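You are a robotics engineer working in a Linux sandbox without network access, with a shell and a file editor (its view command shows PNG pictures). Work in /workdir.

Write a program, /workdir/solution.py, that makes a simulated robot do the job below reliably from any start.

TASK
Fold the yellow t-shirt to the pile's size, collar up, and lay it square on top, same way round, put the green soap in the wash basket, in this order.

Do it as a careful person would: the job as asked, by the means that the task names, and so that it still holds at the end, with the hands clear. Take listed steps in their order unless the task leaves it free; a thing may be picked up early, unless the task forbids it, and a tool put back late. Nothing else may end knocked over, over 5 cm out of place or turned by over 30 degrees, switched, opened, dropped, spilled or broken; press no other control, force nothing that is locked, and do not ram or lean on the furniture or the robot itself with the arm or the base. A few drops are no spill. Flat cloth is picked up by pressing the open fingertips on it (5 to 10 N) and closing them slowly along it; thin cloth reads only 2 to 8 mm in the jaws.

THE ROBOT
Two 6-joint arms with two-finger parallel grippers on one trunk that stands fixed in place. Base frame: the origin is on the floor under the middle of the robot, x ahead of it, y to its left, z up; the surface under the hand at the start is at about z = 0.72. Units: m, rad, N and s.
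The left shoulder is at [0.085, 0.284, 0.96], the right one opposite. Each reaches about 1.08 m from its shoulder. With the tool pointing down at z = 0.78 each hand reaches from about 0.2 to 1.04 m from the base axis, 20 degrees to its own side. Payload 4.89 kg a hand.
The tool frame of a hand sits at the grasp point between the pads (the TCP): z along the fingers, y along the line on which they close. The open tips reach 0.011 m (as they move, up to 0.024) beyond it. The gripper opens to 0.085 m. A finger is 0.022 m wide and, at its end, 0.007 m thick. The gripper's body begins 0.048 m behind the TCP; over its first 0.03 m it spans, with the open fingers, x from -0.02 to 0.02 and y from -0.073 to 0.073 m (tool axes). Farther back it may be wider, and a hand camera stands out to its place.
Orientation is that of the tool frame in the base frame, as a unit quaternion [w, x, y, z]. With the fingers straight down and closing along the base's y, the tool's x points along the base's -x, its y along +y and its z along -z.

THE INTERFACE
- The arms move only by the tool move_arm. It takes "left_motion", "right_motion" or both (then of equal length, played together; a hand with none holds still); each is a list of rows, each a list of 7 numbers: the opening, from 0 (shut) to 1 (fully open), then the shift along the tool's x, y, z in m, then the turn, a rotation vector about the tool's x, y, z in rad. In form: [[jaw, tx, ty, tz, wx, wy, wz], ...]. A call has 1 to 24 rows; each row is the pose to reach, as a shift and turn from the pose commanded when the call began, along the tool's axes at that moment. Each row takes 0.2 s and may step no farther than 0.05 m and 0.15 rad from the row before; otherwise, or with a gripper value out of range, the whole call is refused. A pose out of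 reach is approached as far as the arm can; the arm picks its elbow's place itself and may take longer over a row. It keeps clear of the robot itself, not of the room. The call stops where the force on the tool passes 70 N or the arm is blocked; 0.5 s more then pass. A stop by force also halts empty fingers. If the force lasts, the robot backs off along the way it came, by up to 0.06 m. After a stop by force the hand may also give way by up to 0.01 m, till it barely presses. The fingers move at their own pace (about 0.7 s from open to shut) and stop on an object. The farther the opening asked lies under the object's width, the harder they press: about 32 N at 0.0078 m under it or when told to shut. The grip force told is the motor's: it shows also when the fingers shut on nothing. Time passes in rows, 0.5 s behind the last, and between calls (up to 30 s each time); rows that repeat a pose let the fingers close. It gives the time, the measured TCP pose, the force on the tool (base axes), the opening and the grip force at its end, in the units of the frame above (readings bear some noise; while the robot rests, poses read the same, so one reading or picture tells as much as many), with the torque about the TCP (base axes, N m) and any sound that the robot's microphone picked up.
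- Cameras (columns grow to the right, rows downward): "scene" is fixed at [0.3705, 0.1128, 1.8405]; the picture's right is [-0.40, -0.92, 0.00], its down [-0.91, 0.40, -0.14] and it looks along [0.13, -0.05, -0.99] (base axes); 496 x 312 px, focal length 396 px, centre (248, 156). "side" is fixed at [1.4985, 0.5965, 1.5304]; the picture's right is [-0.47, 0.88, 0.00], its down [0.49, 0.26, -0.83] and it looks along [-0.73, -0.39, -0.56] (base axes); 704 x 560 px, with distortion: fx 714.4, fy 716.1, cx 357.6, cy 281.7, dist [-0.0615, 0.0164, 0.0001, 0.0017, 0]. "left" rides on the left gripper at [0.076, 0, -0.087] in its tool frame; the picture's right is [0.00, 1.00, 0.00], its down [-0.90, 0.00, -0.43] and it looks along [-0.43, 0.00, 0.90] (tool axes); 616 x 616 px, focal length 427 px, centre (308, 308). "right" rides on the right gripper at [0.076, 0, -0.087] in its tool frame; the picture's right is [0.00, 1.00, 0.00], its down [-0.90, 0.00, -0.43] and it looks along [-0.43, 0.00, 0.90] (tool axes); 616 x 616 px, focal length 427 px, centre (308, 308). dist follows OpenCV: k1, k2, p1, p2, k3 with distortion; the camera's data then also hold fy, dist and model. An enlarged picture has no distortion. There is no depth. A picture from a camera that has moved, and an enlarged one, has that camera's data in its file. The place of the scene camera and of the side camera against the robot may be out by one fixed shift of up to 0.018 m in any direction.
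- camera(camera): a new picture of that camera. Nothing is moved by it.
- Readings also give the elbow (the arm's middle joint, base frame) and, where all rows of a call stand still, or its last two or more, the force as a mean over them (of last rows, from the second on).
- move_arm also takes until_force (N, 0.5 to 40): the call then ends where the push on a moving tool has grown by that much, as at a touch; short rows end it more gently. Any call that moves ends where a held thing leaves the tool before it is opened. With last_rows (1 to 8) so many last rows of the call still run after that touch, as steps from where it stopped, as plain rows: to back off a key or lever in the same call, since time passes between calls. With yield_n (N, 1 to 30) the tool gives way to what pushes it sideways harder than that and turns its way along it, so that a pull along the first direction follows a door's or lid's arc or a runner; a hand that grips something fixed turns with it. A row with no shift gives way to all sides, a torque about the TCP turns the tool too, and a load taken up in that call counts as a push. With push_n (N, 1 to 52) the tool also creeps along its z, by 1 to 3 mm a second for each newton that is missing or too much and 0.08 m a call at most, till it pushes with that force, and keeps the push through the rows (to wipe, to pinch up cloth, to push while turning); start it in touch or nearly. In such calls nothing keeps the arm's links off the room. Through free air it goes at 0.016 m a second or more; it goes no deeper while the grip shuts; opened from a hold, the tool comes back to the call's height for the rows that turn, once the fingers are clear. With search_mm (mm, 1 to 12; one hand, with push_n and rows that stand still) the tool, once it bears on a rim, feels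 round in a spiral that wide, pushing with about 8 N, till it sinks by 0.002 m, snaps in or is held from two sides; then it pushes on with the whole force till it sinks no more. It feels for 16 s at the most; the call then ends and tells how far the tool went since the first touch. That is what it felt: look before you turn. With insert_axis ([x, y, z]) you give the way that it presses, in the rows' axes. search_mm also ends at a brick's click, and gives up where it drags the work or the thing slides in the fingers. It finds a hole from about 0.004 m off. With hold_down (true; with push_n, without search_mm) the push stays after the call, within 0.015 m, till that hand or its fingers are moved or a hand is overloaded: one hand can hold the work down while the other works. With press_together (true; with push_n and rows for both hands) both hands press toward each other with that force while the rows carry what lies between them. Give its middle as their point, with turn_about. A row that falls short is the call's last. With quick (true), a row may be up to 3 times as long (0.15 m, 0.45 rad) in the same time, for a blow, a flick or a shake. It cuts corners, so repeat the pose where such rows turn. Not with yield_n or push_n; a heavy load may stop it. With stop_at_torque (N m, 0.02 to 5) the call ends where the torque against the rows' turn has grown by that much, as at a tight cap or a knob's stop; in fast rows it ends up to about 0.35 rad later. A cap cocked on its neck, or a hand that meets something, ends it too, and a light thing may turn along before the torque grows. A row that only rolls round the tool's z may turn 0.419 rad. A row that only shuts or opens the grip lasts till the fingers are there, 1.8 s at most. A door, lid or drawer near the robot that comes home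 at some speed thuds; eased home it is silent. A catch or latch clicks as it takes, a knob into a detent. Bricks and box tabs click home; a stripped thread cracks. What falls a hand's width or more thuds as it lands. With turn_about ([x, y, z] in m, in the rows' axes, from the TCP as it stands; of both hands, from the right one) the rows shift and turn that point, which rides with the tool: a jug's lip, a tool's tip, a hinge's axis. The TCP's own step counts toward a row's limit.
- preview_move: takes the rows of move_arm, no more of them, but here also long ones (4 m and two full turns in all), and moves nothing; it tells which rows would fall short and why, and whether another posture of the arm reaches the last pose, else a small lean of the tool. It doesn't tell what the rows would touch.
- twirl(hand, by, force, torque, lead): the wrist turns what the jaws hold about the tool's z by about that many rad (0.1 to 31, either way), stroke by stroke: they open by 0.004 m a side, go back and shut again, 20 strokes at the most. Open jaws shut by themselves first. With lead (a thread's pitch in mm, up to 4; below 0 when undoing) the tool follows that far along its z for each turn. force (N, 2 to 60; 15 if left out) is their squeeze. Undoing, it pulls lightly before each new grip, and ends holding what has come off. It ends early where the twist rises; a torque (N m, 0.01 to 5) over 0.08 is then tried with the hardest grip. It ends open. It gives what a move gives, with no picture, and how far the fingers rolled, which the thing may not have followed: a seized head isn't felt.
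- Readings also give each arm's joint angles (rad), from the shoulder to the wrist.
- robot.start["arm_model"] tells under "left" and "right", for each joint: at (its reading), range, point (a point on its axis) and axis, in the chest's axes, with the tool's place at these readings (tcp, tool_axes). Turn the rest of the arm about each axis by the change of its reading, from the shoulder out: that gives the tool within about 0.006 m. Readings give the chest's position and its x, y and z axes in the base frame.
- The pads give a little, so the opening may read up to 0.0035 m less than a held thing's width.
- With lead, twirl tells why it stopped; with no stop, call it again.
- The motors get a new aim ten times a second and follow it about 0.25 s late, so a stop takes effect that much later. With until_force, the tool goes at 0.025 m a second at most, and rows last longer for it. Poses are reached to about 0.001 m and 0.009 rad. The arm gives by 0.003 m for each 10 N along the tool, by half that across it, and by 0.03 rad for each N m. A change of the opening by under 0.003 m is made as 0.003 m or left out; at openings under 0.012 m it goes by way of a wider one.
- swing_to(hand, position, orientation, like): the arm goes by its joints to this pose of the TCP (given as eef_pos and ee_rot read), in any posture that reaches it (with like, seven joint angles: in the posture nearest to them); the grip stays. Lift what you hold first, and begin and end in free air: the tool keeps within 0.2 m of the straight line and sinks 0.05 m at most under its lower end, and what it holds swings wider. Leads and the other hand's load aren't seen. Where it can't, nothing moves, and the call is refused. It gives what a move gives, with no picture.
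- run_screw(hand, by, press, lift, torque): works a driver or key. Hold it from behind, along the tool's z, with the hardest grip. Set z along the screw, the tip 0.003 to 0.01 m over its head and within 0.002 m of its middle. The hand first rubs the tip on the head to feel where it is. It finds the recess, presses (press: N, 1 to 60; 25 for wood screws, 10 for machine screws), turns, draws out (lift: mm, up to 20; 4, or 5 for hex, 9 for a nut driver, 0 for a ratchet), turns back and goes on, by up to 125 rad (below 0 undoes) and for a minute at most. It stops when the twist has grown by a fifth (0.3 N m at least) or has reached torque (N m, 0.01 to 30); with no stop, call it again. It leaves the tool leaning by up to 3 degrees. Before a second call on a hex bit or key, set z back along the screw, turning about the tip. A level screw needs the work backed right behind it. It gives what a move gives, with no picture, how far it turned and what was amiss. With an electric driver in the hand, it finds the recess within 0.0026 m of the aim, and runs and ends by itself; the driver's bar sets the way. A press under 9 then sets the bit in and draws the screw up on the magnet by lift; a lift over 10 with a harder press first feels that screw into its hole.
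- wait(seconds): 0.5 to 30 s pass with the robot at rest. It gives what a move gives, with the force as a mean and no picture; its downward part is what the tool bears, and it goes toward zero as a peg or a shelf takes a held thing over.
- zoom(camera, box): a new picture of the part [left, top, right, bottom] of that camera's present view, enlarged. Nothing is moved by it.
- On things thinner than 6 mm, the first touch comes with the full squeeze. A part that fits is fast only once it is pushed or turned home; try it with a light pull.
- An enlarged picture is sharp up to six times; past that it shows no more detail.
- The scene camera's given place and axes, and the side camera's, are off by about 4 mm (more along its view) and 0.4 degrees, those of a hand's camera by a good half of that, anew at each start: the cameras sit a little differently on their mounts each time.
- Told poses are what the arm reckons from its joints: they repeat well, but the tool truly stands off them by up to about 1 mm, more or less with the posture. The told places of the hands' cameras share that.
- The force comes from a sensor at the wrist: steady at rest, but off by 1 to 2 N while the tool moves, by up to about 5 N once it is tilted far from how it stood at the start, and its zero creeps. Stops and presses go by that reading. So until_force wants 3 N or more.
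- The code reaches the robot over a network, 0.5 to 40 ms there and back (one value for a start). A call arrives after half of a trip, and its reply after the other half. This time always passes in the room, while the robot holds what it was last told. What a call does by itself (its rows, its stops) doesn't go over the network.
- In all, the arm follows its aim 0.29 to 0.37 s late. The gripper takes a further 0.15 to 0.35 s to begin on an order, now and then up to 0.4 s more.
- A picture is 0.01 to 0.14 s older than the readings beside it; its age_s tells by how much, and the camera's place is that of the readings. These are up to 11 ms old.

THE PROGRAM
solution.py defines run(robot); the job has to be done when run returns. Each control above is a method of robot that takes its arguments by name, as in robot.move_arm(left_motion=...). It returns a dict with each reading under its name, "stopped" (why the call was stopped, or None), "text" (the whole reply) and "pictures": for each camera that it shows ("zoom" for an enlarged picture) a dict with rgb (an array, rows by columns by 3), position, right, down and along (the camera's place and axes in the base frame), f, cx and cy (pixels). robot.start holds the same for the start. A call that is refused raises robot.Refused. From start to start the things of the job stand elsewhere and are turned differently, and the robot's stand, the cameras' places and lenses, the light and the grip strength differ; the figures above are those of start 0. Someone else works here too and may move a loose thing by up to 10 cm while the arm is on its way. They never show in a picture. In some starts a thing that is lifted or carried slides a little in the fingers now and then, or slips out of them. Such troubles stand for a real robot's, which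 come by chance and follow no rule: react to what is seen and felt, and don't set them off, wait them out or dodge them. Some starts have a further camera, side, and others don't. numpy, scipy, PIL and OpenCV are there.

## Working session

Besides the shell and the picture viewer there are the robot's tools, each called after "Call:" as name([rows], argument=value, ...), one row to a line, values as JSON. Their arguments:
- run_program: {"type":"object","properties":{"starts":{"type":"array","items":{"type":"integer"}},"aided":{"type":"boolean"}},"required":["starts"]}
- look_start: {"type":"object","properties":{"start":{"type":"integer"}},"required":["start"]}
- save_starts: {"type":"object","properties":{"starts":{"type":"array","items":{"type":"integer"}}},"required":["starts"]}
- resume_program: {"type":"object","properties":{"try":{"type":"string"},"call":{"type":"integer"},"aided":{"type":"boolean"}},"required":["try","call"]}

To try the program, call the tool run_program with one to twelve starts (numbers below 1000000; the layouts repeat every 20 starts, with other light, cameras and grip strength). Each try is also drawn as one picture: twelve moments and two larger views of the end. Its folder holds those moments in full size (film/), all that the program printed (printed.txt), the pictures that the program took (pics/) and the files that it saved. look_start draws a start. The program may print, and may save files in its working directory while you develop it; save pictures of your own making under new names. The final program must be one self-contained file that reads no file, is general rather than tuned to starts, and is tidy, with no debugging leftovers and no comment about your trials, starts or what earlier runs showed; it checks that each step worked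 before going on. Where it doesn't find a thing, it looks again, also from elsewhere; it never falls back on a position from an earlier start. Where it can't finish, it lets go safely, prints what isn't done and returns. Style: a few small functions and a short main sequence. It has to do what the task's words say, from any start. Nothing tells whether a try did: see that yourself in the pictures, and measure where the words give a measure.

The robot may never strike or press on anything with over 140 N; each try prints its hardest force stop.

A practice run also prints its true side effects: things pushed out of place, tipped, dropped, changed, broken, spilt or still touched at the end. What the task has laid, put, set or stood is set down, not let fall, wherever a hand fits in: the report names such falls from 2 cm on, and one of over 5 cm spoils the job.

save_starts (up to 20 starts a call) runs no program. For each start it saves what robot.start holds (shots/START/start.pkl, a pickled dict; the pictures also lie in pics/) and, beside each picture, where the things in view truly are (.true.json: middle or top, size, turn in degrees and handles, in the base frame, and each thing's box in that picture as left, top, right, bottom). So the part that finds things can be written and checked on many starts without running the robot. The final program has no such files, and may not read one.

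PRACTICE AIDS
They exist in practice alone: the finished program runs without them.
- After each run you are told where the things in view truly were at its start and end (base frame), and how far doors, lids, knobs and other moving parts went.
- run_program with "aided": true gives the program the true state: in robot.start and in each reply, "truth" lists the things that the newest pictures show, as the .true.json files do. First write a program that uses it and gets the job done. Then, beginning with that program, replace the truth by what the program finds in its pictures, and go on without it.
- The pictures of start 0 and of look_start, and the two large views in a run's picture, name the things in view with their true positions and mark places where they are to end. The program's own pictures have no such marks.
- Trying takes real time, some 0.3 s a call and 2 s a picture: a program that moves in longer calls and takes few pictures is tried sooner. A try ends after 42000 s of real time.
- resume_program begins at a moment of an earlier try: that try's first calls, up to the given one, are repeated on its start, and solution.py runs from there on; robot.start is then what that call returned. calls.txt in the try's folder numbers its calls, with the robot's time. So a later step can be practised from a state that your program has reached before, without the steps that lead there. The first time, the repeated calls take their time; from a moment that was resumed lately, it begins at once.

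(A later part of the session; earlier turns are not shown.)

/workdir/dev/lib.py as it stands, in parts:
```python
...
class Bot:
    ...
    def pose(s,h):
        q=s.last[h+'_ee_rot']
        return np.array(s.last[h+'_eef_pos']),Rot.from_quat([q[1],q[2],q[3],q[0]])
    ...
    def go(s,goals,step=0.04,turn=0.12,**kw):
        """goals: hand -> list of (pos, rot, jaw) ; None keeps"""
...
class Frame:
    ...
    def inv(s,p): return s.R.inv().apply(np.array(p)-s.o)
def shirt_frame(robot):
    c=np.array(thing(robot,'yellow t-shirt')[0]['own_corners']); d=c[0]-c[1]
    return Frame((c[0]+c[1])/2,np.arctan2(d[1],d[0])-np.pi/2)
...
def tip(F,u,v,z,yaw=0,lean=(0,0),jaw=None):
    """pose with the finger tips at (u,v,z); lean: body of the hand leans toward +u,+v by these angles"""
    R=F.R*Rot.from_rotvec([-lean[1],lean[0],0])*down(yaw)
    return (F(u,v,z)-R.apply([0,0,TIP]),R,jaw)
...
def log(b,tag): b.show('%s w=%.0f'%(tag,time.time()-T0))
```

Call:
run_program(starts=[0,20,40], aided=true)

```text
start 0: the program ran to its end; ended at 34 s after 37 calls; force stops 0; side effects: none; picture: runs/003_start0/film.png
truly, at the start (base frame, m): yellow t-shirt middle [0.53, 0.043, 0.722], its own corners (two of the hem, then the upper outer ends) [[0.302, 0.213, 0.722], [0.296, -0.119, 0.722], [0.64, -0.211, 0.723], [0.649, 0.293, 0.723]], the middle of its top edge [0.733, 0.039, 0.722], 100% lying open; green soap middle [0.661, -0.288, 0.738], turned -152.0 degrees; wash basket top [0.59, 0.43, 0.726], turned -90.0 degrees; wash basket middle [0.59, 0.43, 0.75], turned -90.0 degrees; folded yellow t-shirt middle [0.391, -0.33, 0.751], turned -75.0 degrees; folded yellow t-shirt middle [0.405, -0.329, 0.73], turned -78.0 degrees
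truly, at the end (base frame, m): yellow t-shirt middle [0.53, 0.03, 0.725], its own corners (two of the hem, then the upper outer ends) [[0.305, 0.114, 0.722], [0.299, -0.103, 0.722], [0.643, -0.193, 0.722], [0.631, 0.048, 0.721]], the middle of its top edge [0.73, 0.058, 0.722], 80% lying open; green soap middle [0.661, -0.288, 0.738], turned -152.0 degrees; wash basket top [0.59, 0.43, 0.726], turned -90.0 degrees; folded yellow t-shirt middle [0.391, -0.33, 0.751], turned -75.0 degrees; folded yellow t-shirt middle [0.405, -0.329, 0.73], turned -78.0 degrees; wash basket middle [0.59, 0.43, 0.75], turned -90.0 degrees
=23.5 | l p=[0.6981, 0.1346, 0.9037] F=[0.3, 0.3, -0.5] o=0.0216 g=0 | r p=[0.3231, 0.1408, 0.9039] F=[0.6, 0.2, -0.8] o=0.0216 g=0
[{'name': 'yellow t-shirt', 'centre': [0.53, 0.03, 0.725], 'corners': [[0.72, 0.145, 0.736], [0.302, 0.152, 0.733], [0.299, -0.103, 0.722], [0.643, -0.193, 0.722]], 'top_z': 0.741, 'own_corners': [[0.305, 0.114, 0.722], [0.299, -0.103, 0.722], [0.643, -0.193, 0.722], [0.631, 0.048, 0.721]], 'lies_open': 0.8, 'neck': [0.73, 0.058, 0.722]}]
at w=1126 t=25.4 | l p=[0.609, 0.0905, 0.8822] F=[0.5, 0.3, -0.3] o=0.0256 g=0 | r p=[0.4174, 0.0913, 0.8816] F=[0.1, 0.3, 0.0] o=0.0256 g=0
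pinched w=1136 t=27.7 | l p=[0.6094, 0.0904, 0.8633] F=[0.0, -0.2, -0.2] o=0.0000 g=25 | r p=[0.4175, 0.0918, 0.8593] F=[0.7, -0.1, 0.2] o=0.0000 g=26
stopped: stopped in row 1 (left hand): the arm was blocked (arm near the other arm); the commanded pose is now the measured one
top w=1140 t=28.3 | l p=[0.6093, 0.0904, 0.8634] F=[-0.1, 0.1, -0.2] o=0.0000 g=26 | r p=[0.4175, 0.0918, 0.8593] F=[0.8, -0.2, 0.2] o=0.0000 g=26
stopped: stopped in row 1 (left hand): the arm was blocked (arm near the other arm); the commanded pose is now the measured one
mid w=1148 t=28.9 | l p=[0.6093, 0.0904, 0.8635] F=[-0.2, 0.0, -0.3] o=0.0000 g=25 | r p=[0.4175, 0.0918, 0.8593] F=[0.8, -0.1, 0.0] o=0.0000 g=26
stopped: stopped in row 1 (left hand): the arm was blocked (arm near the other arm); the commanded pose is now the measured one
down w=1154 t=29.5 | l p=[0.6093, 0.0904, 0.8635] F=[-0.2, 0.0, -0.2] o=0.0000 g=25 | r p=[0.4175, 0.0918, 0.8593] F=[0.8, -0.2, 0.2] o=0.0000 g=26
open w=1164 t=30.9 | l p=[0.6093, 0.0904, 0.8635] F=[-0.1, -0.1, -0.4] o=0.0208 g=0 | r p=[0.4175, 0.0918, 0.8593] F=[0.8, -0.3, 0.2] o=0.0208 g=0
stopped: stopped in row 1 (left hand): the arm was blocked (arm near the other arm); the commanded pose is now the measured one
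off w=1169 t=31.5 | l p=[0.6093, 0.0904, 0.8634] F=[-0.1, 0.3, -0.2] o=0.0208 g=0 | r p=[0.4175, 0.0918, 0.8593] F=[0.8, -0.3, 0.2] o=0.0208 g=0
[{'name': 'yellow t-shirt', 'centre': [0.53, 0.03, 0.725], 'corners': [[0.72, 0.145, 0.736], [0.302, 0.152, 0.733], [0.299, -0.103, 0.722], [0.643, -0.193, 0.722]], 'top_z': 0.741, 'own_corners': [[0.305, 0.114, 0.722], [0.299, -0.103, 0.722], [0.643, -0.193, 0.722], [0.631, 0.048, 0.721]], 'lies_open': 0.8, 'neck': [0.73, 0.058, 0.722]}]
away w=1185 t=34.4 | l p=[0.4492, 0.3997, 1.0495] F=[0.4, -0.4, -0.2] o=0.0853 g=0 | r p=[0.3999, -0.3998, 1.0494] F=[-0.4, 0.9, -0.3] o=0.0853 g=0

start 20: the program ran to its end; ended at 36 s after 37 calls; force stops 0; side effects: none; picture: runs/003_start20/film.png
truly, at the start (base frame, m): yellow t-shirt middle [0.53, 0.043, 0.722], its own corners (two of the hem, then the upper outer ends) [[0.302, 0.213, 0.722], [0.296, -0.119, 0.722], [0.64, -0.211, 0.723], [0.649, 0.293, 0.723]], the middle of its top edge [0.733, 0.039, 0.722], 100% lying open; green soap middle [0.661, -0.288, 0.738], turned -152.0 degrees; wash basket top [0.59, 0.43, 0.726], turned -90.0 degrees; wash basket middle [0.59, 0.43, 0.75], turned -90.0 degrees; folded yellow t-shirt middle [0.391, -0.33, 0.751], turned -75.0 degrees; folded yellow t-shirt middle [0.405, -0.329, 0.73], turned -78.0 degrees
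truly, at the end (base frame, m): yellow t-shirt middle [0.531, 0.029, 0.725], its own corners (two of the hem, then the upper outer ends) [[0.304, 0.111, 0.722], [0.297, -0.103, 0.722], [0.641, -0.197, 0.722], [0.627, 0.037, 0.721]], the middle of its top edge [0.732, 0.053, 0.722], 80% lying open; green soap middle [0.661, -0.288, 0.738], turned -152.0 degrees; wash basket top [0.59, 0.43, 0.726], turned -90.0 degrees; folded yellow t-shirt middle [0.391, -0.33, 0.751], turned -75.0 degrees; folded yellow t-shirt middle [0.405, -0.329, 0.73], turned -78.0 degrees; wash basket middle [0.59, 0.43, 0.75], turned -90.0 degrees
 w=943 t=23.3 | l p=[0.6988, 0.1353, 0.9039] F=[-0.4, 0.4, -0.3] o=0.0212 g=0 | r p=[0.3229, 0.142, 0.9042] F=[0.1, 0.6, -0.1] o=0.0212 g=0
[{'name': 'yellow t-shirt', 'centre': [0.531, 0.029, 0.725], 'corners': [[0.307, 0.157, 0.74], [0.297, -0.103, 0.722], [0.641, -0.197, 0.722], [0.721, 0.145, 0.726]], 'top_z': 0.74, 'own_corners': [[0.304, 0.111, 0.722], [0.297, -0.103, 0.722], [0.641, -0.197, 0.722], [0.627, 0.037, 0.721]], 'lies_open': 0.8, 'neck': [0.732, 0.053, 0.722]}]
at w=960 t=26.3 | l p=[0.6081, 0.0905, 0.8829] F=[-0.1, 0.2, 0.2] o=0.0252 g=0 | r p=[0.4174, 0.0915, 0.881] F=[0.2, 0.4, -0.4] o=0.0252 g=0
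pinched w=972 t=28.8 | l p=[0.6071, 0.0905, 0.858] F=[-0.1, -0.3, -0.3] o=0.0000 g=29 | r p=[0.4179, 0.0918, 0.8594] F=[-0.1, 0.3, 0.6] o=0.0000 g=31
stopped: stopped in row 1 (left hand): the arm was blocked (arm near the other arm); the commanded pose is now the measured one
top w=978 t=29.4 | l p=[0.6071, 0.0905, 0.858] F=[-0.6, 0.0, -0.2] o=0.0000 g=29 | r p=[0.4179, 0.0918, 0.8593] F=[0.4, 0.4, 0.2] o=0.0000 g=31
stopped: stopped in row 1 (left hand): the arm was blocked (arm near the other arm); the commanded pose is now the measured one
mid w=985 t=30.0 | l p=[0.6072, 0.0905, 0.8579] F=[-0.2, 0.2, -0.3] o=0.0000 g=29 | r p=[0.4179, 0.0918, 0.8594] F=[-0.5, 0.2, 0.4] o=0.0000 g=32
stopped: stopped in row 1 (left hand): the arm was blocked (arm near the other arm); the commanded pose is now the measured one
down w=991 t=30.6 | l p=[0.6071, 0.0905, 0.8579] F=[-0.4, 0.1, -0.2] o=0.0000 g=29 | r p=[0.4179, 0.0918, 0.8593] F=[0.0, 0.3, 0.3] o=0.0000 g=32
open w=1001 t=32.1 | l p=[0.6071, 0.0905, 0.858] F=[-0.5, 0.1, -0.4] o=0.0209 g=0 | r p=[0.4179, 0.0918, 0.8593] F=[0.0, 0.2, 0.2] o=0.0209 g=0
stopped: stopped in row 1 (left hand): the arm was blocked (arm near the other arm); the commanded pose is now the measured one
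off w=1005 t=32.7 | l p=[0.6071, 0.0905, 0.858] F=[-0.3, 0.3, -0.5] o=0.0209 g=0 | r p=[0.4179, 0.0918, 0.8593] F=[0.2, 0.5, 0.7] o=0.0209 g=0
[{'name': 'yellow t-shirt', 'centre': [0.531, 0.029, 0.725], 'corners': [[0.307, 0.157, 0.74], [0.297, -0.103, 0.722], [0.641, -0.197, 0.722], [0.721, 0.145, 0.726]], 'top_z': 0.74, 'own_corners': [[0.304, 0.111, 0.722], [0.297, -0.103, 0.722], [0.641, -0.197, 0.722], [0.627, 0.037, 0.721]], 'lies_open': 0.8, 'neck': [0.732, 0.053, 0.722]}]
away w=1024 t=35.8 | l p=[0.4498, 0.3999, 1.0497] F=[0.0, -0.6, -0.4] o=0.0853 g=0 | r p=[0.3992, -0.3998, 1.0498] F=[-0.2, 0.7, -0.1] o=0.0853 g=0

start 40: the program ran to its end; ended at 35 s after 37 calls; force stops 0; side effects: none; picture: runs/003_start40/film.png
truly, at the start (base frame, m): yellow t-shirt middle [0.53, 0.043, 0.722], its own corners (two of the hem, then the upper outer ends) [[0.302, 0.213, 0.722], [0.296, -0.119, 0.722], [0.64, -0.211, 0.723], [0.649, 0.293, 0.723]], the middle of its top edge [0.733, 0.039, 0.722], 100% lying open; green soap middle [0.661, -0.288, 0.738], turned -152.0 degrees; wash basket top [0.59, 0.43, 0.726], turned -90.0 degrees; folded yellow t-shirt middle [0.391, -0.33, 0.751], turned -75.0 degrees; wash basket middle [0.59, 0.43, 0.75], turned -90.0 degrees; folded yellow t-shirt middle [0.405, -0.329, 0.73], turned -78.0 degrees
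truly, at the end (base frame, m): yellow t-shirt middle [0.531, 0.037, 0.724], its own corners (two of the hem, then the upper outer ends) [[0.303, 0.104, 0.722], [0.296, -0.093, 0.722], [0.641, -0.188, 0.722], [0.631, 0.035, 0.721]], the middle of its top edge [0.732, 0.062, 0.722], 80% lying open; green soap middle [0.661, -0.288, 0.738], turned -152.0 degrees; wash basket top [0.59, 0.43, 0.726], turned -90.0 degrees; folded yellow t-shirt middle [0.391, -0.33, 0.751], turned -75.0 degrees; folded yellow t-shirt middle [0.405, -0.329, 0.73], turned -78.0 degrees; wash basket middle [0.59, 0.43, 0.75], turned -90.0 degrees
0 | l p=[0.6992, 0.1444, 0.9041] F=[-0.6, 0.6, -0.1] o=0.0212 g=0 | r p=[0.3225, 0.1516, 0.9046] F=[-0.7, 0.2, -0.5] o=0.0216 g=0
[{'name': 'yellow t-shirt', 'centre': [0.531, 0.037, 0.724], 'corners': [[0.305, 0.164, 0.735], [0.296, -0.093, 0.722], [0.641, -0.188, 0.722], [0.725, 0.15, 0.734]], 'top_z': 0.739, 'own_corners': [[0.303, 0.104, 0.722], [0.296, -0.093, 0.722], [0.641, -0.188, 0.722], [0.631, 0.035, 0.721]], 'lies_open': 0.8, 'neck': [0.732, 0.062, 0.722]}]
at w=715 t=25.1 | l p=[0.6096, 0.0989, 0.8823] F=[-0.9, -0.4, 0.0] o=0.0252 g=0 | r p=[0.4162, 0.1003, 0.8807] F=[-0.8, 0.3, -0.1] o=0.0244 g=0
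pinched w=730 t=27.5 | l p=[0.6095, 0.0989, 0.8635] F=[-1.0, -1.0, 0.3] o=0.0000 g=17 | r p=[0.4159, 0.1004, 0.8588] F=[-0.3, 0.0, 0.3] o=0.0000 g=15
stopped: stopped in row 1 (left hand): the arm was blocked (arm near the other arm); the commanded pose is now the measured one
top w=733 t=28.1 | l p=[0.6095, 0.0989, 0.8636] F=[-1.1, -0.7, -0.1] o=0.0000 g=17 | r p=[0.4158, 0.1004, 0.8591] F=[-0.1, 0.3, 0.5] o=0.0000 g=15
stopped: stopped in row 1 (left hand): the arm was blocked (arm near the other arm); the commanded pose is now the measured one
mid w=739 t=28.8 | l p=[0.6095, 0.0989, 0.8637] F=[-1.0, -0.4, 0.2] o=0.0000 g=17 | r p=[0.4158, 0.1004, 0.8591] F=[-0.4, 0.1, 0.2] o=0.0000 g=15
stopped: stopped in row 1 (left hand): the arm was blocked (arm near the other arm); the commanded pose is now the measured one
down w=746 t=29.5 | l p=[0.6095, 0.0989, 0.8636] F=[-1.1, -0.3, 0.2] o=0.0000 g=17 | r p=[0.4158, 0.1004, 0.8591] F=[-0.3, -0.1, 0.4] o=0.0000 g=15
open w=754 t=30.8 | l p=[0.6095, 0.0989, 0.8637] F=[-1.1, -0.4, 0.2] o=0.0208 g=0 | r p=[0.4158, 0.1004, 0.8591] F=[-0.3, 0.3, 0.3] o=0.0208 g=0
stopped: stopped in row 1 (left hand): the arm was blocked (arm near the other arm); the commanded pose is now the measured one
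off w=757 t=31.4 | l p=[0.6095, 0.0989, 0.8637] F=[-0.8, -0.4, 0.2] o=0.0208 g=0 | r p=[0.4158, 0.1004, 0.8591] F=[-0.3, 0.2, 0.3] o=0.0208 g=0
[{'name': 'yellow t-shirt', 'centre': [0.531, 0.037, 0.724], 'corners': [[0.305, 0.164, 0.735], [0.296, -0.093, 0.722], [0.641, -0.188, 0.722], [0.725, 0.15, 0.734]], 'top_z': 0.739, 'own_corners': [[0.303, 0.104, 0.722], [0.296, -0.093, 0.722], [0.641, -0.188, 0.722], [0.631, 0.035, 0.721]], 'lies_open': 0.8, 'neck': [0.732, 0.062, 0.722]}]
away w=779 t=34.6 | l p=[0.4499, 0.3998, 1.0491] F=[-0.7, 0.4, 0.1] o=0.0852 g=0 | r p=[0.3998, -0.3998, 1.0501] F=[-0.5, 0.9, -0.3] o=0.0852 g=0
```

```bash
cd /workdir; ls -l --time-style=full-iso runs/*/solution.py runs/*/printed.txt | awk '{print $7,$9}'
```

```text
00:23:01.838211020 runs/002_start0/printed.txt
00:12:08.892798597 runs/002_start0/solution.py
00:52:12.337685798 runs/003_start0/printed.txt
00:32:25.508742938 runs/003_start0/solution.py
00:49:31.214782860 runs/003_start20/printed.txt
00:32:25.539408490 runs/003_start20/solution.py
00:45:25.421668635 runs/003_start40/printed.txt
00:32:25.508742938 runs/003_start40/solution.py
```

```bash
cd /workdir; cat > dev/mo.py <<'E'
import sys,glob,cv2,numpy as np,os
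# usage: mo.py ncol width  run:idx,idx ...   (idx = position among the program's pictures, 000_* left out)
nc=int(sys.argv[1]); w=int(sys.argv[2]); h=int(w*0.8); ims=[]
for a in sys.argv[3:]:
    run,idx=a.split(':'); fs=[f for f in sorted(glob.glob(f'/workdir/runs/{run}/pics/*.png')) if not os.path.basename(f).startswith('000')]
    for i in idx.split(','):
        try: f=fs[int(i)] if i.lstrip('-').isdigit() else f'/workdir/runs/{run}/{i}'
        except IndexError: f=None
        im=np.zeros((h,w,3),np.uint8)
        if f and os.path.exists(f):
            r=cv2.imread(f)
            if r.shape[:2]==(616,616): r=r[:493]
            k=min(w/r.shape[1],h/r.shape[0]); r=cv2.resize(r,None,fx=k,fy=k,interpolation=cv2.INTER_AREA); im[:r.shape[0],:r.shape[1]]=r[:h,:w]
            cv2.putText(im,run.split('start')[1]+':'+os.path.basename(f)[:-4],(3,14),0,0.5,(0,0,255),1)
        ims.append(im)
while len(ims)%nc: ims.append(np.zeros((h,w,3),np.uint8))
cv2.imwrite('/workdir/dev/v.png',np.vstack([np.hstack(ims[i:i+nc]) for i in range(0,len(ims),nc)]))
E
ls runs/003_start0/pics | grep png | tr '\n' ' '; grep -v '^\[' runs/003_start20/printed.txt | head -7 | cut -c1-170; python3 dev/mo.py 4 400 003_start0:0,1,2,3,4,5,8,-2 003_start20:2,4,8,-2 003_start40:2,4,8,-2
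```

```text
000_left.png 000_right.png 000_scene.png 000_side.png 005_right.png 006_zoom.png 009_right.png 010_zoom.png 012_right.png 013_zoom.png 016_right.png 017_left.png 018_zoom.png 019_zoom.png 024_left.png 025_zoom.png 027_left.png 028_zoom.png 030_left.png 031_zoom.png 035_left.png 036_right.png 037_zoom.png 038_zoom.png 040_zoom.png 041_zoom.png at w=35 t=3.4 | l p=[0.699, 0.1345, 0.7476] F=[0.1, 0.3, 0.4] o=0.0345 g=0 | r p=[0.3224, 0.1418, 0.7479] F=[0.0, 0.3, 0.7] o=0.0345 g=0
pinched w=384 t=11.6 | l p=[0.6995, 0.1342, 0.7456] F=[-1.4, -1.1, 6.9] o=0.0061 g=4 | r p=[0.3231, 0.1421, 0.7463] F=[1.2, 0.5, 8.7] o=0.0035 g=38
top w=575 t=14.5 | l p=[0.6978, -0.0088, 0.9204] F=[-1.2, 0.4, -1.1] o=0.0032 g=39 | r p=[0.3174, -0.0024, 0.9211] F=[0.5, 0.8, -0.9] o=0.0035 g=39
mid w=731 t=16.9 | l p=[0.7007, 0.0942, 0.8056] F=[-1.3, -2.0, 0.7] o=0.0032 g=38 | r p=[0.3178, 0.1018, 0.8052] F=[0.8, -1.4, -0.2] o=0.0035 g=39
down w=844 t=18.5 | l p=[0.7031, 0.1496, 0.754] F=[-2.4, -2.4, 0.6] o=0.0032 g=39 | r p=[0.3198, 0.1559, 0.7536] F=[1.6, -2.2, 0.0] o=0.0032 g=38
open w=909 t=20.1 | l p=[0.703, 0.1495, 0.754] F=[-1.3, -2.3, 0.8] o=0.0212 g=0 | r p=[0.3199, 0.1557, 0.754] F=[0.0, -1.8, -0.1] o=0.0212 g=0
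off w=943 t=23.3 | l p=[0.6988, 0.1353, 0.9039] F=[-0.4, 0.4, -0.3] o=0.0212 g=0 | r p=[0.3229, 0.142, 0.9042] F=[0.1, 0.6, -0.1] o=0.0212 g=0
```

View /workdir/dev/v.png

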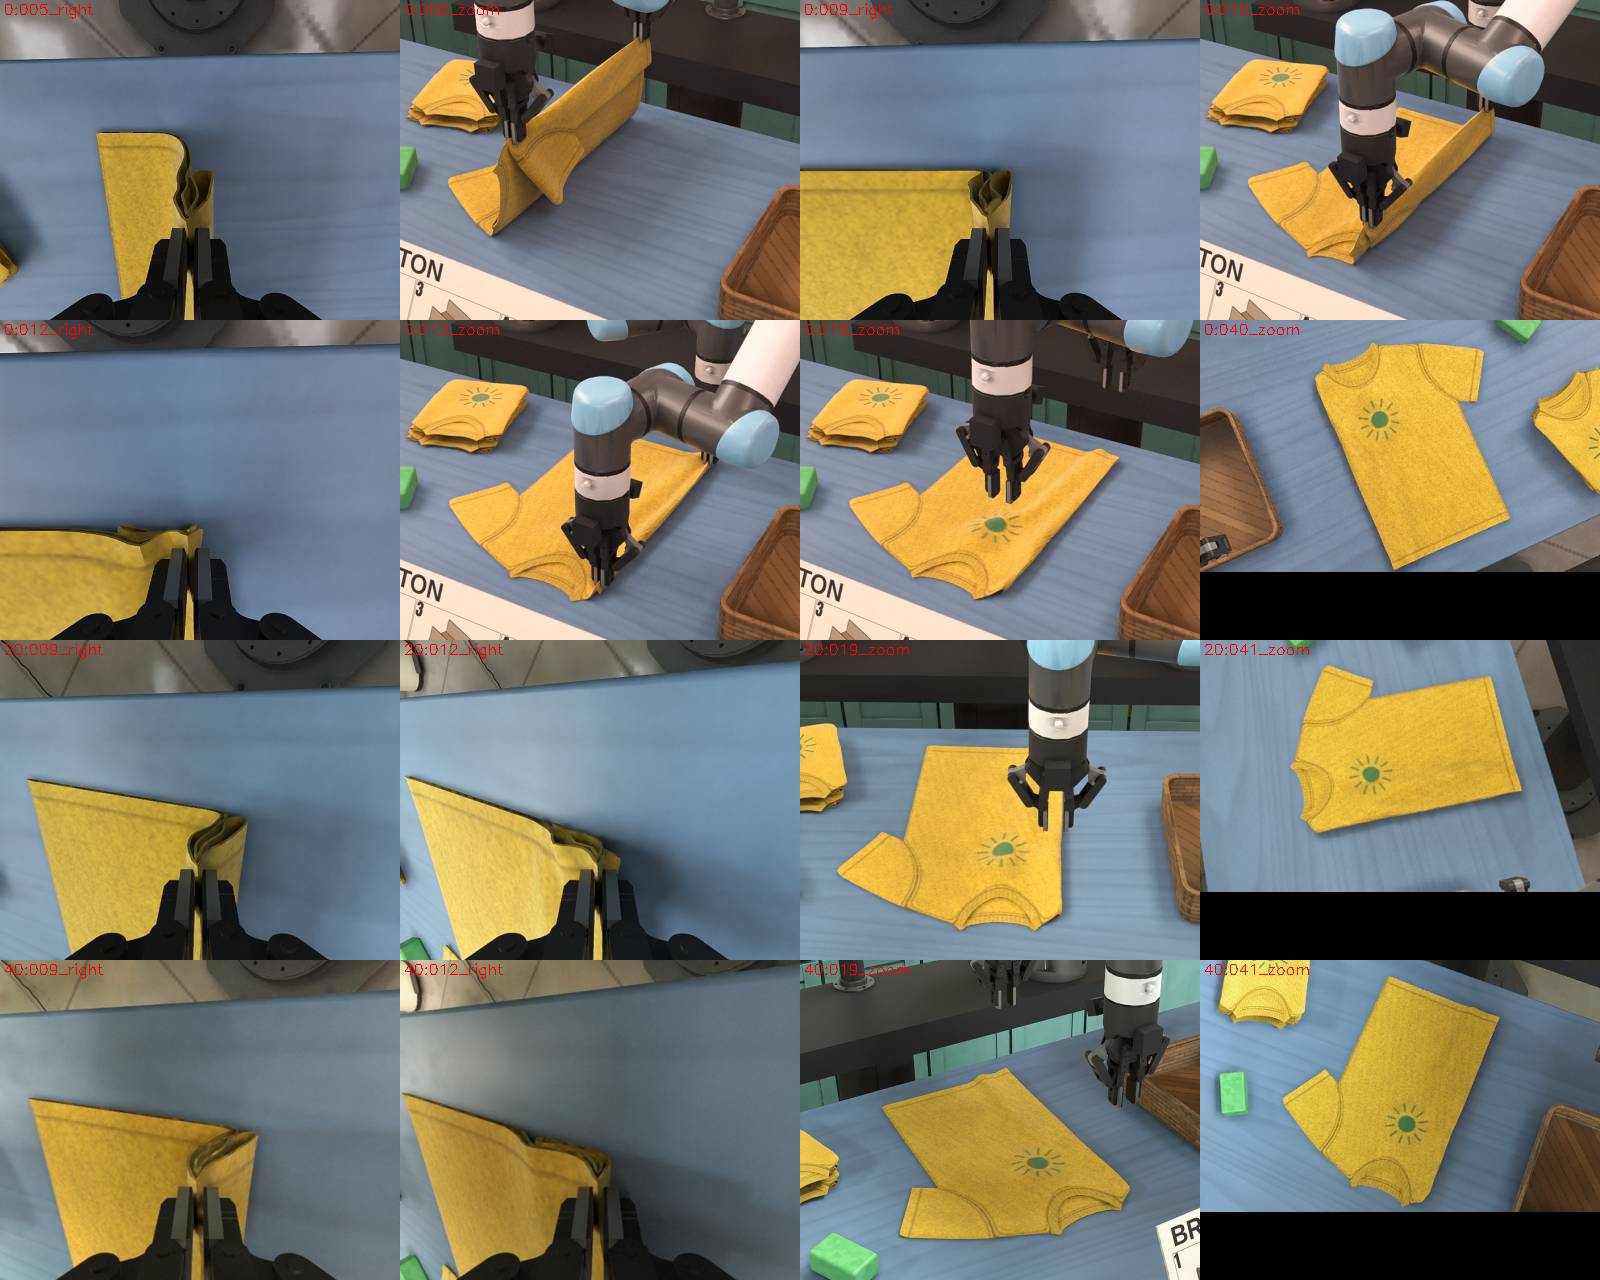

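```bash
cd /workdir; python3 - <<'E'
import cv2,numpy as np
rows=[]
for r in ['0','20','40']:
    ims=[]
    for n in ['005_right','009_right','012_right']:
        im=cv2.imread(f'/workdir/runs/003_start{r}/pics/{n}.png')[170:420,130:430]
        ims.append(cv2.resize(im,None,fx=1.5,fy=1.5,interpolation=cv2.INTER_CUBIC))
    rows.append(np.hstack(ims))
cv2.imwrite('/workdir/dev/v.png',np.vstack(rows))
E
for r in 0 40; do grep -v '^\[' runs/003_start$r/printed.txt | head -7 | cut -c1-170; done
```

```text
at w=36 t=3.5 | l p=[0.6989, 0.1347, 0.7477] F=[0.4, -0.3, -0.1] o=0.0344 g=0 | r p=[0.3222, 0.1412, 0.7478] F=[-0.2, 0.4, -0.1] o=0.0340 g=0
pinched w=448 t=12.6 | l p=[0.6995, 0.1346, 0.7465] F=[0.4, -0.4, 7.5] o=0.0060 g=4 | r p=[0.3229, 0.1417, 0.7466] F=[-0.1, -0.5, 7.3] o=0.0036 g=32
top w=682 t=16.2 | l p=[0.6996, -0.0077, 0.9213] F=[-0.4, 0.0, -1.0] o=0.0036 g=32 | r p=[0.3173, -0.0028, 0.9211] F=[1.7, 0.3, -0.1] o=0.0036 g=32
mid w=895 t=19.3 | l p=[0.7017, 0.0829, 0.8066] F=[-0.8, 0.4, -0.8] o=0.0036 g=32 | r p=[0.3192, 0.0909, 0.8069] F=[1.0, 0.0, 0.2] o=0.0036 g=32
down w=1007 t=20.7 | l p=[0.7012, 0.1347, 0.7522] F=[-0.6, -0.3, 0.4] o=0.0036 g=32 | r p=[0.3196, 0.142, 0.7522] F=[1.2, -0.1, 1.3] o=0.0036 g=32
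open w=1085 t=22.1 | l p=[0.7011, 0.1347, 0.7523] F=[0.6, 0.2, -0.8] o=0.0216 g=0 | r p=[0.3197, 0.1421, 0.7522] F=[0.7, 0.5, 0.4] o=0.0216 g=0
off w=1115 t=23.5 | l p=[0.6981, 0.1346, 0.9037] F=[0.3, 0.3, -0.5] o=0.0216 g=0 | r p=[0.3231, 0.1408, 0.9039] F=[0.6, 0.2, -0.8] o=0.0216 g=0
at w=32 t=3.3 | l p=[0.6989, 0.1346, 0.7479] F=[-0.7, -1.5, 0.8] o=0.0336 g=0 | r p=[0.3219, 0.1411, 0.7476] F=[0.1, 0.4, 0.2] o=0.0336 g=0
pinched w=380 t=12.2 | l p=[0.6995, 0.1344, 0.7459] F=[-1.3, -0.5, 7.6] o=0.0048 g=4 | r p=[0.3229, 0.1416, 0.7462] F=[1.5, 0.1, 6.7] o=0.0048 g=5
top w=480 t=15.2 | l p=[0.6978, -0.0456, 0.92] F=[-1.8, -0.4, 0.7] o=0.0044 g=4 | r p=[0.3163, -0.0379, 0.9213] F=[0.5, 0.1, -1.0] o=0.0048 g=5
mid w=559 t=17.7 | l p=[0.7011, 0.0893, 0.8055] F=[-0.2, -0.5, -0.1] o=0.0044 g=4 | r p=[0.3193, 0.0952, 0.805] F=[-1.0, -0.7, 1.3] o=0.0044 g=5
down w=622 t=19.5 | l p=[0.7016, 0.1583, 0.7542] F=[-1.1, -0.7, -0.7] o=0.0044 g=4 | r p=[0.3199, 0.1665, 0.7547] F=[-1.7, -1.5, 1.3] o=0.0044 g=4
open w=665 t=20.8 | l p=[0.7019, 0.1586, 0.7544] F=[0.1, -0.1, -0.4] o=0.0212 g=0 | r p=[0.3199, 0.1664, 0.7546] F=[-2.4, -1.3, 1.4] o=0.0216 g=0
off w=701 t=23.0 | l p=[0.6992, 0.1444, 0.9041] F=[-0.6, 0.6, -0.1] o=0.0212 g=0 | r p=[0.3225, 0.1516, 0.9046] F=[-0.7, 0.2, -0.5] o=0.0216 g=0
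```

View /workdir/dev/v.png

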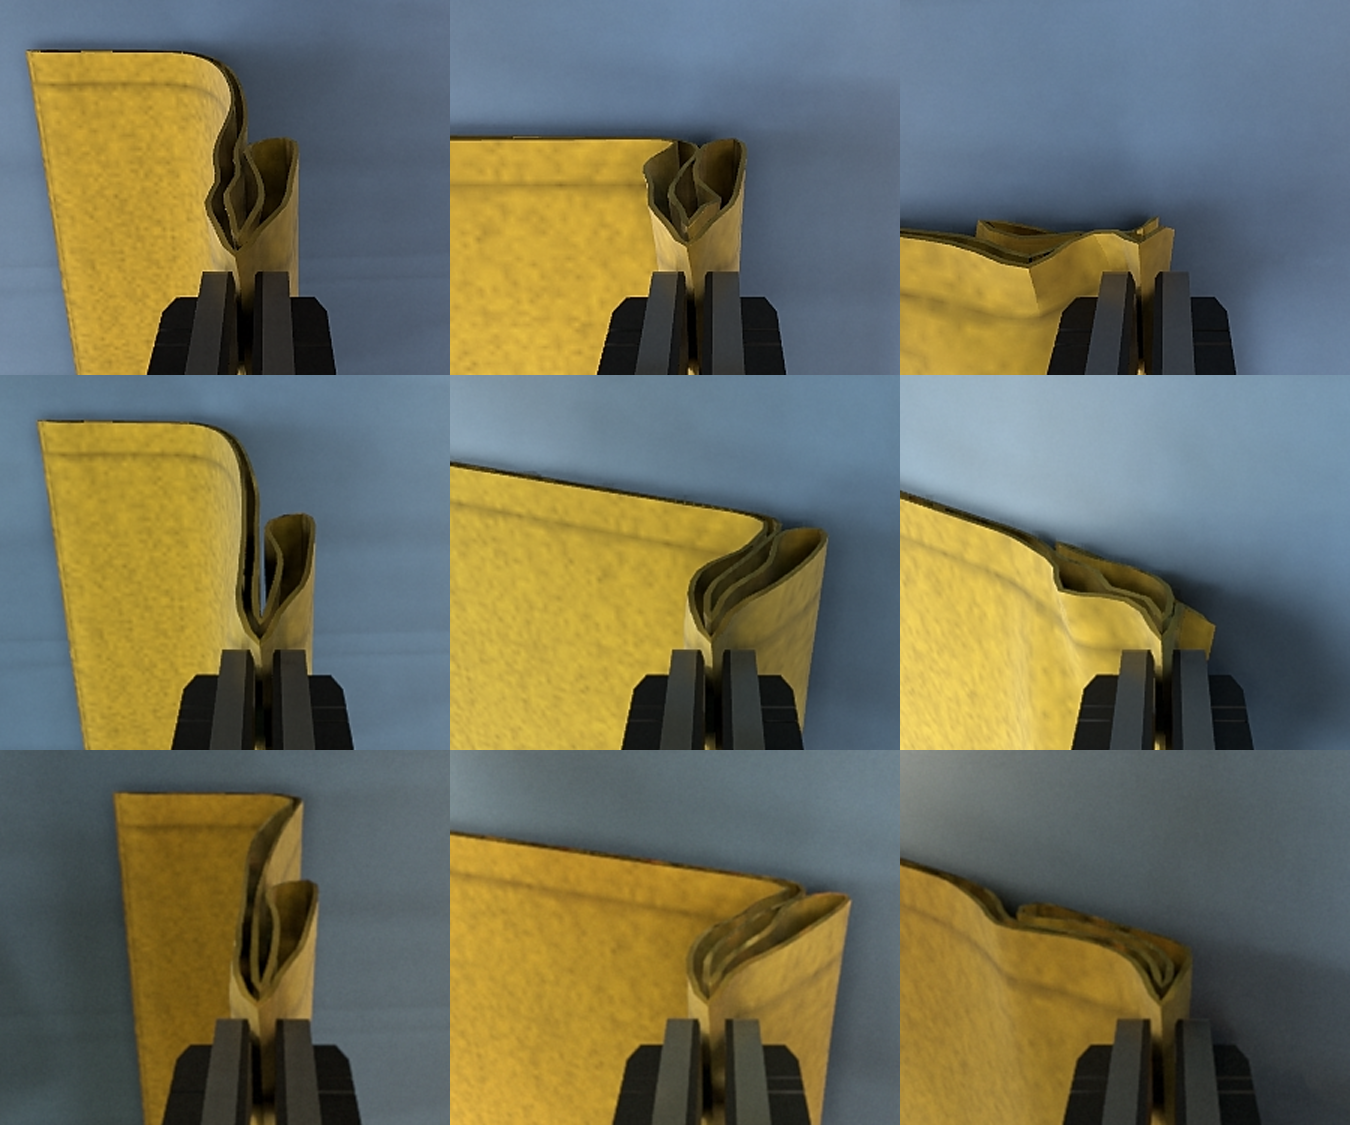

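```bash
cd /workdir; cat >> dev/lib.py <<'E'
def preview(b,poses):
    args={}
    for h in poses[0]:
        p0,r0=b.pose(h)
        args[h+'_motion']=[[0.0 if p[h][2] is None else float(p[h][2]),*map(float,r0.inv().apply(p[h][0]-p0)),*map(float,(r0.inv()*p[h][1]).as_rotvec())] for p in poses]
    return b.r.preview_move(**args)
E
cat > dev/e3.py <<'E'
def run(robot):
    b=Bot(robot); F=shirt_frame(robot)
    b.go({'left':tip(F,0.215,0.25,0.2,-np.pi/2,jaw=0.4),'right':tip(F,0.215,-0.25,0.2,np.pi/2,jaw=0.4)},step=0.048,turn=0.14); log(b,'x'); print(b.last['text'])
    for lean in (0,0.15,0.3,0.45,0.6):
        t=time.time()
        r=preview(b,[{'left':tip(F,0.215,0.07,z,-np.pi/2,(0,lean),0.4),'right':tip(F,0.215,-0.07,z,np.pi/2,(0,-lean),0.4)} for z in (0.1,0.005)])
        print(lean,time.time()-t,r)
    r=preview(b,[{'left':tip(F,0.5,-0.5,0.1,-np.pi/2,(0,0),0.4),'right':tip(F,0.2,-0.75,0.1,np.pi/2,(0,0),0.4)}]); print(r)
E
cat dev/lib.py dev/e3.py > solution.py
```

```text
(no output)
```

Call:
run_program(starts=[0], aided=true)

```text
start 0: the program ran to its end; ended at 3 s after 7 calls; force stops 0; side effects: none; picture: runs/004_start0/film.png
truly, at the start (base frame, m): yellow t-shirt middle [0.53, 0.043, 0.722], its own corners (two of the hem, then the upper outer ends) [[0.302, 0.213, 0.722], [0.296, -0.119, 0.722], [0.64, -0.211, 0.723], [0.649, 0.293, 0.723]], the middle of its top edge [0.733, 0.039, 0.722], 100% lying open; green soap middle [0.661, -0.288, 0.738], turned -152.0 degrees; wash basket top [0.59, 0.43, 0.726], turned -90.0 degrees; wash basket middle [0.59, 0.43, 0.75], turned -90.0 degrees; folded yellow t-shirt middle [0.391, -0.33, 0.751], turned -75.0 degrees; folded yellow t-shirt middle [0.405, -0.329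, 0.73], turned -78.0 degrees
truly, at the end (base frame, m): yellow t-shirt middle [0.53, 0.043, 0.722], its own corners (two of the hem, then the upper outer ends) [[0.302, 0.213, 0.722], [0.296, -0.119, 0.722], [0.64, -0.211, 0.723], [0.649, 0.293, 0.723]], the middle of its top edge [0.733, 0.039, 0.722], 100% lying open; green soap middle [0.661, -0.288, 0.738], turned -152.0 degrees; wash basket top [0.59, 0.43, 0.726], turned -90.0 degrees; folded yellow t-shirt middle [0.391, -0.33, 0.751], turned -75.0 degrees; wash basket middle [0.59, 0.43, 0.75], turned -90.0 degrees; folded yellow t-shirt middle [0.405, -0.329, 0.73], turned -78.0 degrees
 row is in reach', 'every row is in reach': '', 'truth': [{'name': 'yellow t-shirt', 'centre': [0.53, 0.043, 0.722], 'corners': [[0.649, 0.293, 0.723], [0.302, 0.213, 0.722], [0.296, -0.119, 0.722], [0.64, -0.211, 0.723]], 'top_z': 0.729, 'own_corners': [[0.302, 0.213, 0.722], [0.296, -0.119, 0.722], [0.64, -0.211, 0.723], [0.649, 0.293, 0.723]], 'lies_open': 1.0, 'neck': [0.733, 0.039, 0.722]}, {'name': 'green soap', 'centre': [0.661, -0.288, 0.738], 'size': [0.085, 0.05, 0.036], 'yaw': -152.0, 'tilt': 0, 'foot_top_z': [0.72, 0.756]}, {'name': 'wash basket', 'top': [0.59, 0.43, 0.726], 'size': [0.19, 0.25], 'yaw': -90.0}, {'name': 'folded yellow t-shirt', 'centre': [0.391, -0.33, 0.751], 'size': [0.189, 0.229, 0.021], 'yaw': -75.0, 'tilt': 0, 'foot_top_z': [0.741, 0.762]}, {'name': 'wash basket', 'centre': [0.59, 0.43, 0.75], 'size': [0.22, 0.28, 0.06], 'yaw': -90.0, 'tilt': 0, 'foot_top_z': [0.72, 0.78]}, {'name': 'folded yellow t-shirt', 'centre': [0.405, -0.329, 0.73], 'size': [0.189, 0.229, 0.021], 'yaw': -78.0, 'tilt': 0, 'foot_top_z': [0.718, 0.742]}], 'pictures': {}}
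{'stopped': None, 'text': 'left hand would fall short: row 1 (row 1: joint 3 at its end (1 is at the shoulder); short by 0.254 m and 0.0 rad; no clear posture reaches the last pose from here)', 'left hand would fall short': 'row 1 (row 1: joint 3 at its end (1 is at the shoulder); short by 0.254 m and 0.0 rad; no clear posture reaches the last pose from here)', 'truth': [{'name': 'yellow t-shirt', 'centre': [0.53, 0.043, 0.722], 'corners': [[0.649, 0.293, 0.723], [0.302, 0.213, 0.722], [0.296, -0.119, 0.722], [0.64, -0.211, 0.723]], 'top_z': 0.729, 'own_corners': [[0.302, 0.213, 0.722], [0.296, -0.119, 0.722], [0.64, -0.211, 0.723], [0.649, 0.293, 0.723]], 'lies_open': 1.0, 'neck': [0.733, 0.039, 0.722]}, {'name': 'green soap', 'centre': [0.661, -0.288, 0.738], 'size': [0.085, 0.05, 0.036], 'yaw': -152.0, 'tilt': 0, 'foot_top_z': [0.72, 0.756]}, {'name': 'wash basket', 'top': [0.59, 0.43, 0.726], 'size': [0.19, 0.25], 'yaw': -90.0}, {'name': 'folded yellow t-shirt', 'centre': [0.391, -0.33, 0.751], 'size': [0.189, 0.229, 0.021], 'yaw': -75.0, 'tilt': 0, 'foot_top_z': [0.741, 0.762]}, {'name': 'wash basket', 'centre': [0.59, 0.43, 0.75], 'size': [0.22, 0.28, 0.06], 'yaw': -90.0, 'tilt': 0, 'foot_top_z': [0.72, 0.78]}, {'name': 'folded yellow t-shirt', 'centre': [0.405, -0.329, 0.73], 'size': [0.189, 0.229, 0.021], 'yaw': -78.0, 'tilt': 0, 'foot_top_z': [0.718, 0.742]}], 'pictures': {}}
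```

```bash
cd /workdir; cut -c1-700 runs/004_start0/printed.txt | grep -v -E '^(left|right)_(force|moment|opening|grip)|^chest'
```

```text
x w=19 t=3.0 | l p=[0.5184, 0.2929, 0.9439] F=[-0.1, 0.6, -0.2] o=0.0344 g=0 | r p=[0.5091, -0.2073, 0.9442] F=[0.9, -0.2, 0.2] o=0.0340 g=0
time_s: 3.0
left_eef_pos: [0.5184, 0.2929, 0.9439]
left_ee_rot: [0.001, 0.715, 0.7, -0.001]
left_joint angles: [-0.016, 0.044, 0.0, 2.058, 2.101, 1.569, -1.607]
left_elbow: [0.079, 0.413, 1.3851]
right_eef_pos: [0.5091, -0.2073, 0.9442]
right_ee_rot: [0.001, -0.701, 0.713, -0.001]
right_joint angles: [0.171, 0.093, 0.0, 2.005, 2.101, 1.573, -1.384]
right_elbow: [0.098, -0.4059, 1.3831]
left joints allow a turn about the tool's z of: [1.396, -4.538]
right joints allow a turn about the tool's z of: [4.363, -1.571]
0 0.34250950813293457 {'stopped': None, 'text': 'every row is in reach', 'every row is in reach': '', 'truth': [{'name': 'yellow t-shirt', 'centre': [0.53, 0.043, 0.722], 'corners': [[0.649, 0.293, 0.723], [0.302, 0.213, 0.722], [0.296, -0.119, 0.722], [0.64, -0.211, 0.723]], 'top_z': 0.729, 'own_corners': [[0.302, 0.213, 0.722], [0.296, -0.119, 0.722], [0.64, -0.211, 0.723], [0.649, 0.293, 0.723]], 'lies_open': 1.0, 'neck': [0.733, 0.039, 0.722]}, {'name': 'green soap', 'centre': [0.661, -0.288, 0.738], 'size': [0.085, 0.05, 0.036], 'yaw': -152.0, 'tilt': 0, 'foot_top_z': [0.72, 0.756]}, {'name': 'wash basket', 'top': [0.59, 0.43, 0.726], 'size': [0.19, 0.25], 'yaw': -90.0}, {'name': 'folde
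0.15 0.2784388065338135 {'stopped': None, 'text': 'every row is in reach', 'every row is in reach': '', 'truth': [{'name': 'yellow t-shirt', 'centre': [0.53, 0.043, 0.722], 'corners': [[0.649, 0.293, 0.723], [0.302, 0.213, 0.722], [0.296, -0.119, 0.722], [0.64, -0.211, 0.723]], 'top_z': 0.729, 'own_corners': [[0.302, 0.213, 0.722], [0.296, -0.119, 0.722], [0.64, -0.211, 0.723], [0.649, 0.293, 0.723]], 'lies_open': 1.0, 'neck': [0.733, 0.039, 0.722]}, {'name': 'green soap', 'centre': [0.661, -0.288, 0.738], 'size': [0.085, 0.05, 0.036], 'yaw': -152.0, 'tilt': 0, 'foot_top_z': [0.72, 0.756]}, {'name': 'wash basket', 'top': [0.59, 0.43, 0.726], 'size': [0.19, 0.25], 'yaw': -90.0}, {'name': 'fol
0.3 0.32175517082214355 {'stopped': None, 'text': 'every row is in reach', 'every row is in reach': '', 'truth': [{'name': 'yellow t-shirt', 'centre': [0.53, 0.043, 0.722], 'corners': [[0.649, 0.293, 0.723], [0.302, 0.213, 0.722], [0.296, -0.119, 0.722], [0.64, -0.211, 0.723]], 'top_z': 0.729, 'own_corners': [[0.302, 0.213, 0.722], [0.296, -0.119, 0.722], [0.64, -0.211, 0.723], [0.649, 0.293, 0.723]], 'lies_open': 1.0, 'neck': [0.733, 0.039, 0.722]}, {'name': 'green soap', 'centre': [0.661, -0.288, 0.738], 'size': [0.085, 0.05, 0.036], 'yaw': -152.0, 'tilt': 0, 'foot_top_z': [0.72, 0.756]}, {'name': 'wash basket', 'top': [0.59, 0.43, 0.726], 'size': [0.19, 0.25], 'yaw': -90.0}, {'name': 'fol
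0.45 0.31846189498901367 {'stopped': None, 'text': 'every row is in reach', 'every row is in reach': '', 'truth': [{'name': 'yellow t-shirt', 'centre': [0.53, 0.043, 0.722], 'corners': [[0.649, 0.293, 0.723], [0.302, 0.213, 0.722], [0.296, -0.119, 0.722], [0.64, -0.211, 0.723]], 'top_z': 0.729, 'own_corners': [[0.302, 0.213, 0.722], [0.296, -0.119, 0.722], [0.64, -0.211, 0.723], [0.649, 0.293, 0.723]], 'lies_open': 1.0, 'neck': [0.733, 0.039, 0.722]}, {'name': 'green soap', 'centre': [0.661, -0.288, 0.738], 'size': [0.085, 0.05, 0.036], 'yaw': -152.0, 'tilt': 0, 'foot_top_z': [0.72, 0.756]}, {'name': 'wash basket', 'top': [0.59, 0.43, 0.726], 'size': [0.19, 0.25], 'yaw': -90.0}, {'name': 'fo
0.6 0.25476717948913574 {'stopped': None, 'text': 'every row is in reach', 'every row is in reach': '', 'truth': [{'name': 'yellow t-shirt', 'centre': [0.53, 0.043, 0.722], 'corners': [[0.649, 0.293, 0.723], [0.302, 0.213, 0.722], [0.296, -0.119, 0.722], [0.64, -0.211, 0.723]], 'top_z': 0.729, 'own_corners': [[0.302, 0.213, 0.722], [0.296, -0.119, 0.722], [0.64, -0.211, 0.723], [0.649, 0.293, 0.723]], 'lies_open': 1.0, 'neck': [0.733, 0.039, 0.722]}, {'name': 'green soap', 'centre': [0.661, -0.288, 0.738], 'size': [0.085, 0.05, 0.036], 'yaw': -152.0, 'tilt': 0, 'foot_top_z': [0.72, 0.756]}, {'name': 'wash basket', 'top': [0.59, 0.43, 0.726], 'size': [0.19, 0.25], 'yaw': -90.0}, {'name': 'fol
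{'stopped': None, 'text': 'left hand would fall short: row 1 (row 1: joint 3 at its end (1 is at the shoulder); short by 0.254 m and 0.0 rad; no clear posture reaches the last pose from here)', 'left hand would fall short': 'row 1 (row 1: joint 3 at its end (1 is at the shoulder); short by 0.254 m and 0.0 rad; no clear posture reaches the last pose from here)', 'truth': [{'name': 'yellow t-shirt', 'centre': [0.53, 0.043, 0.722], 'corners': [[0.649, 0.293, 0.723], [0.302, 0.213, 0.722], [0.296, -0.119, 0.722], [0.64, -0.211, 0.723]], 'top_z': 0.729, 'own_corners': [[0.302, 0.213, 0.722], [0.296, -0.119, 0.722], [0.64, -0.211, 0.723], [0.649, 0.293, 0.723]], 'lies_open': 1.0, 'neck': [0.733, 0
```

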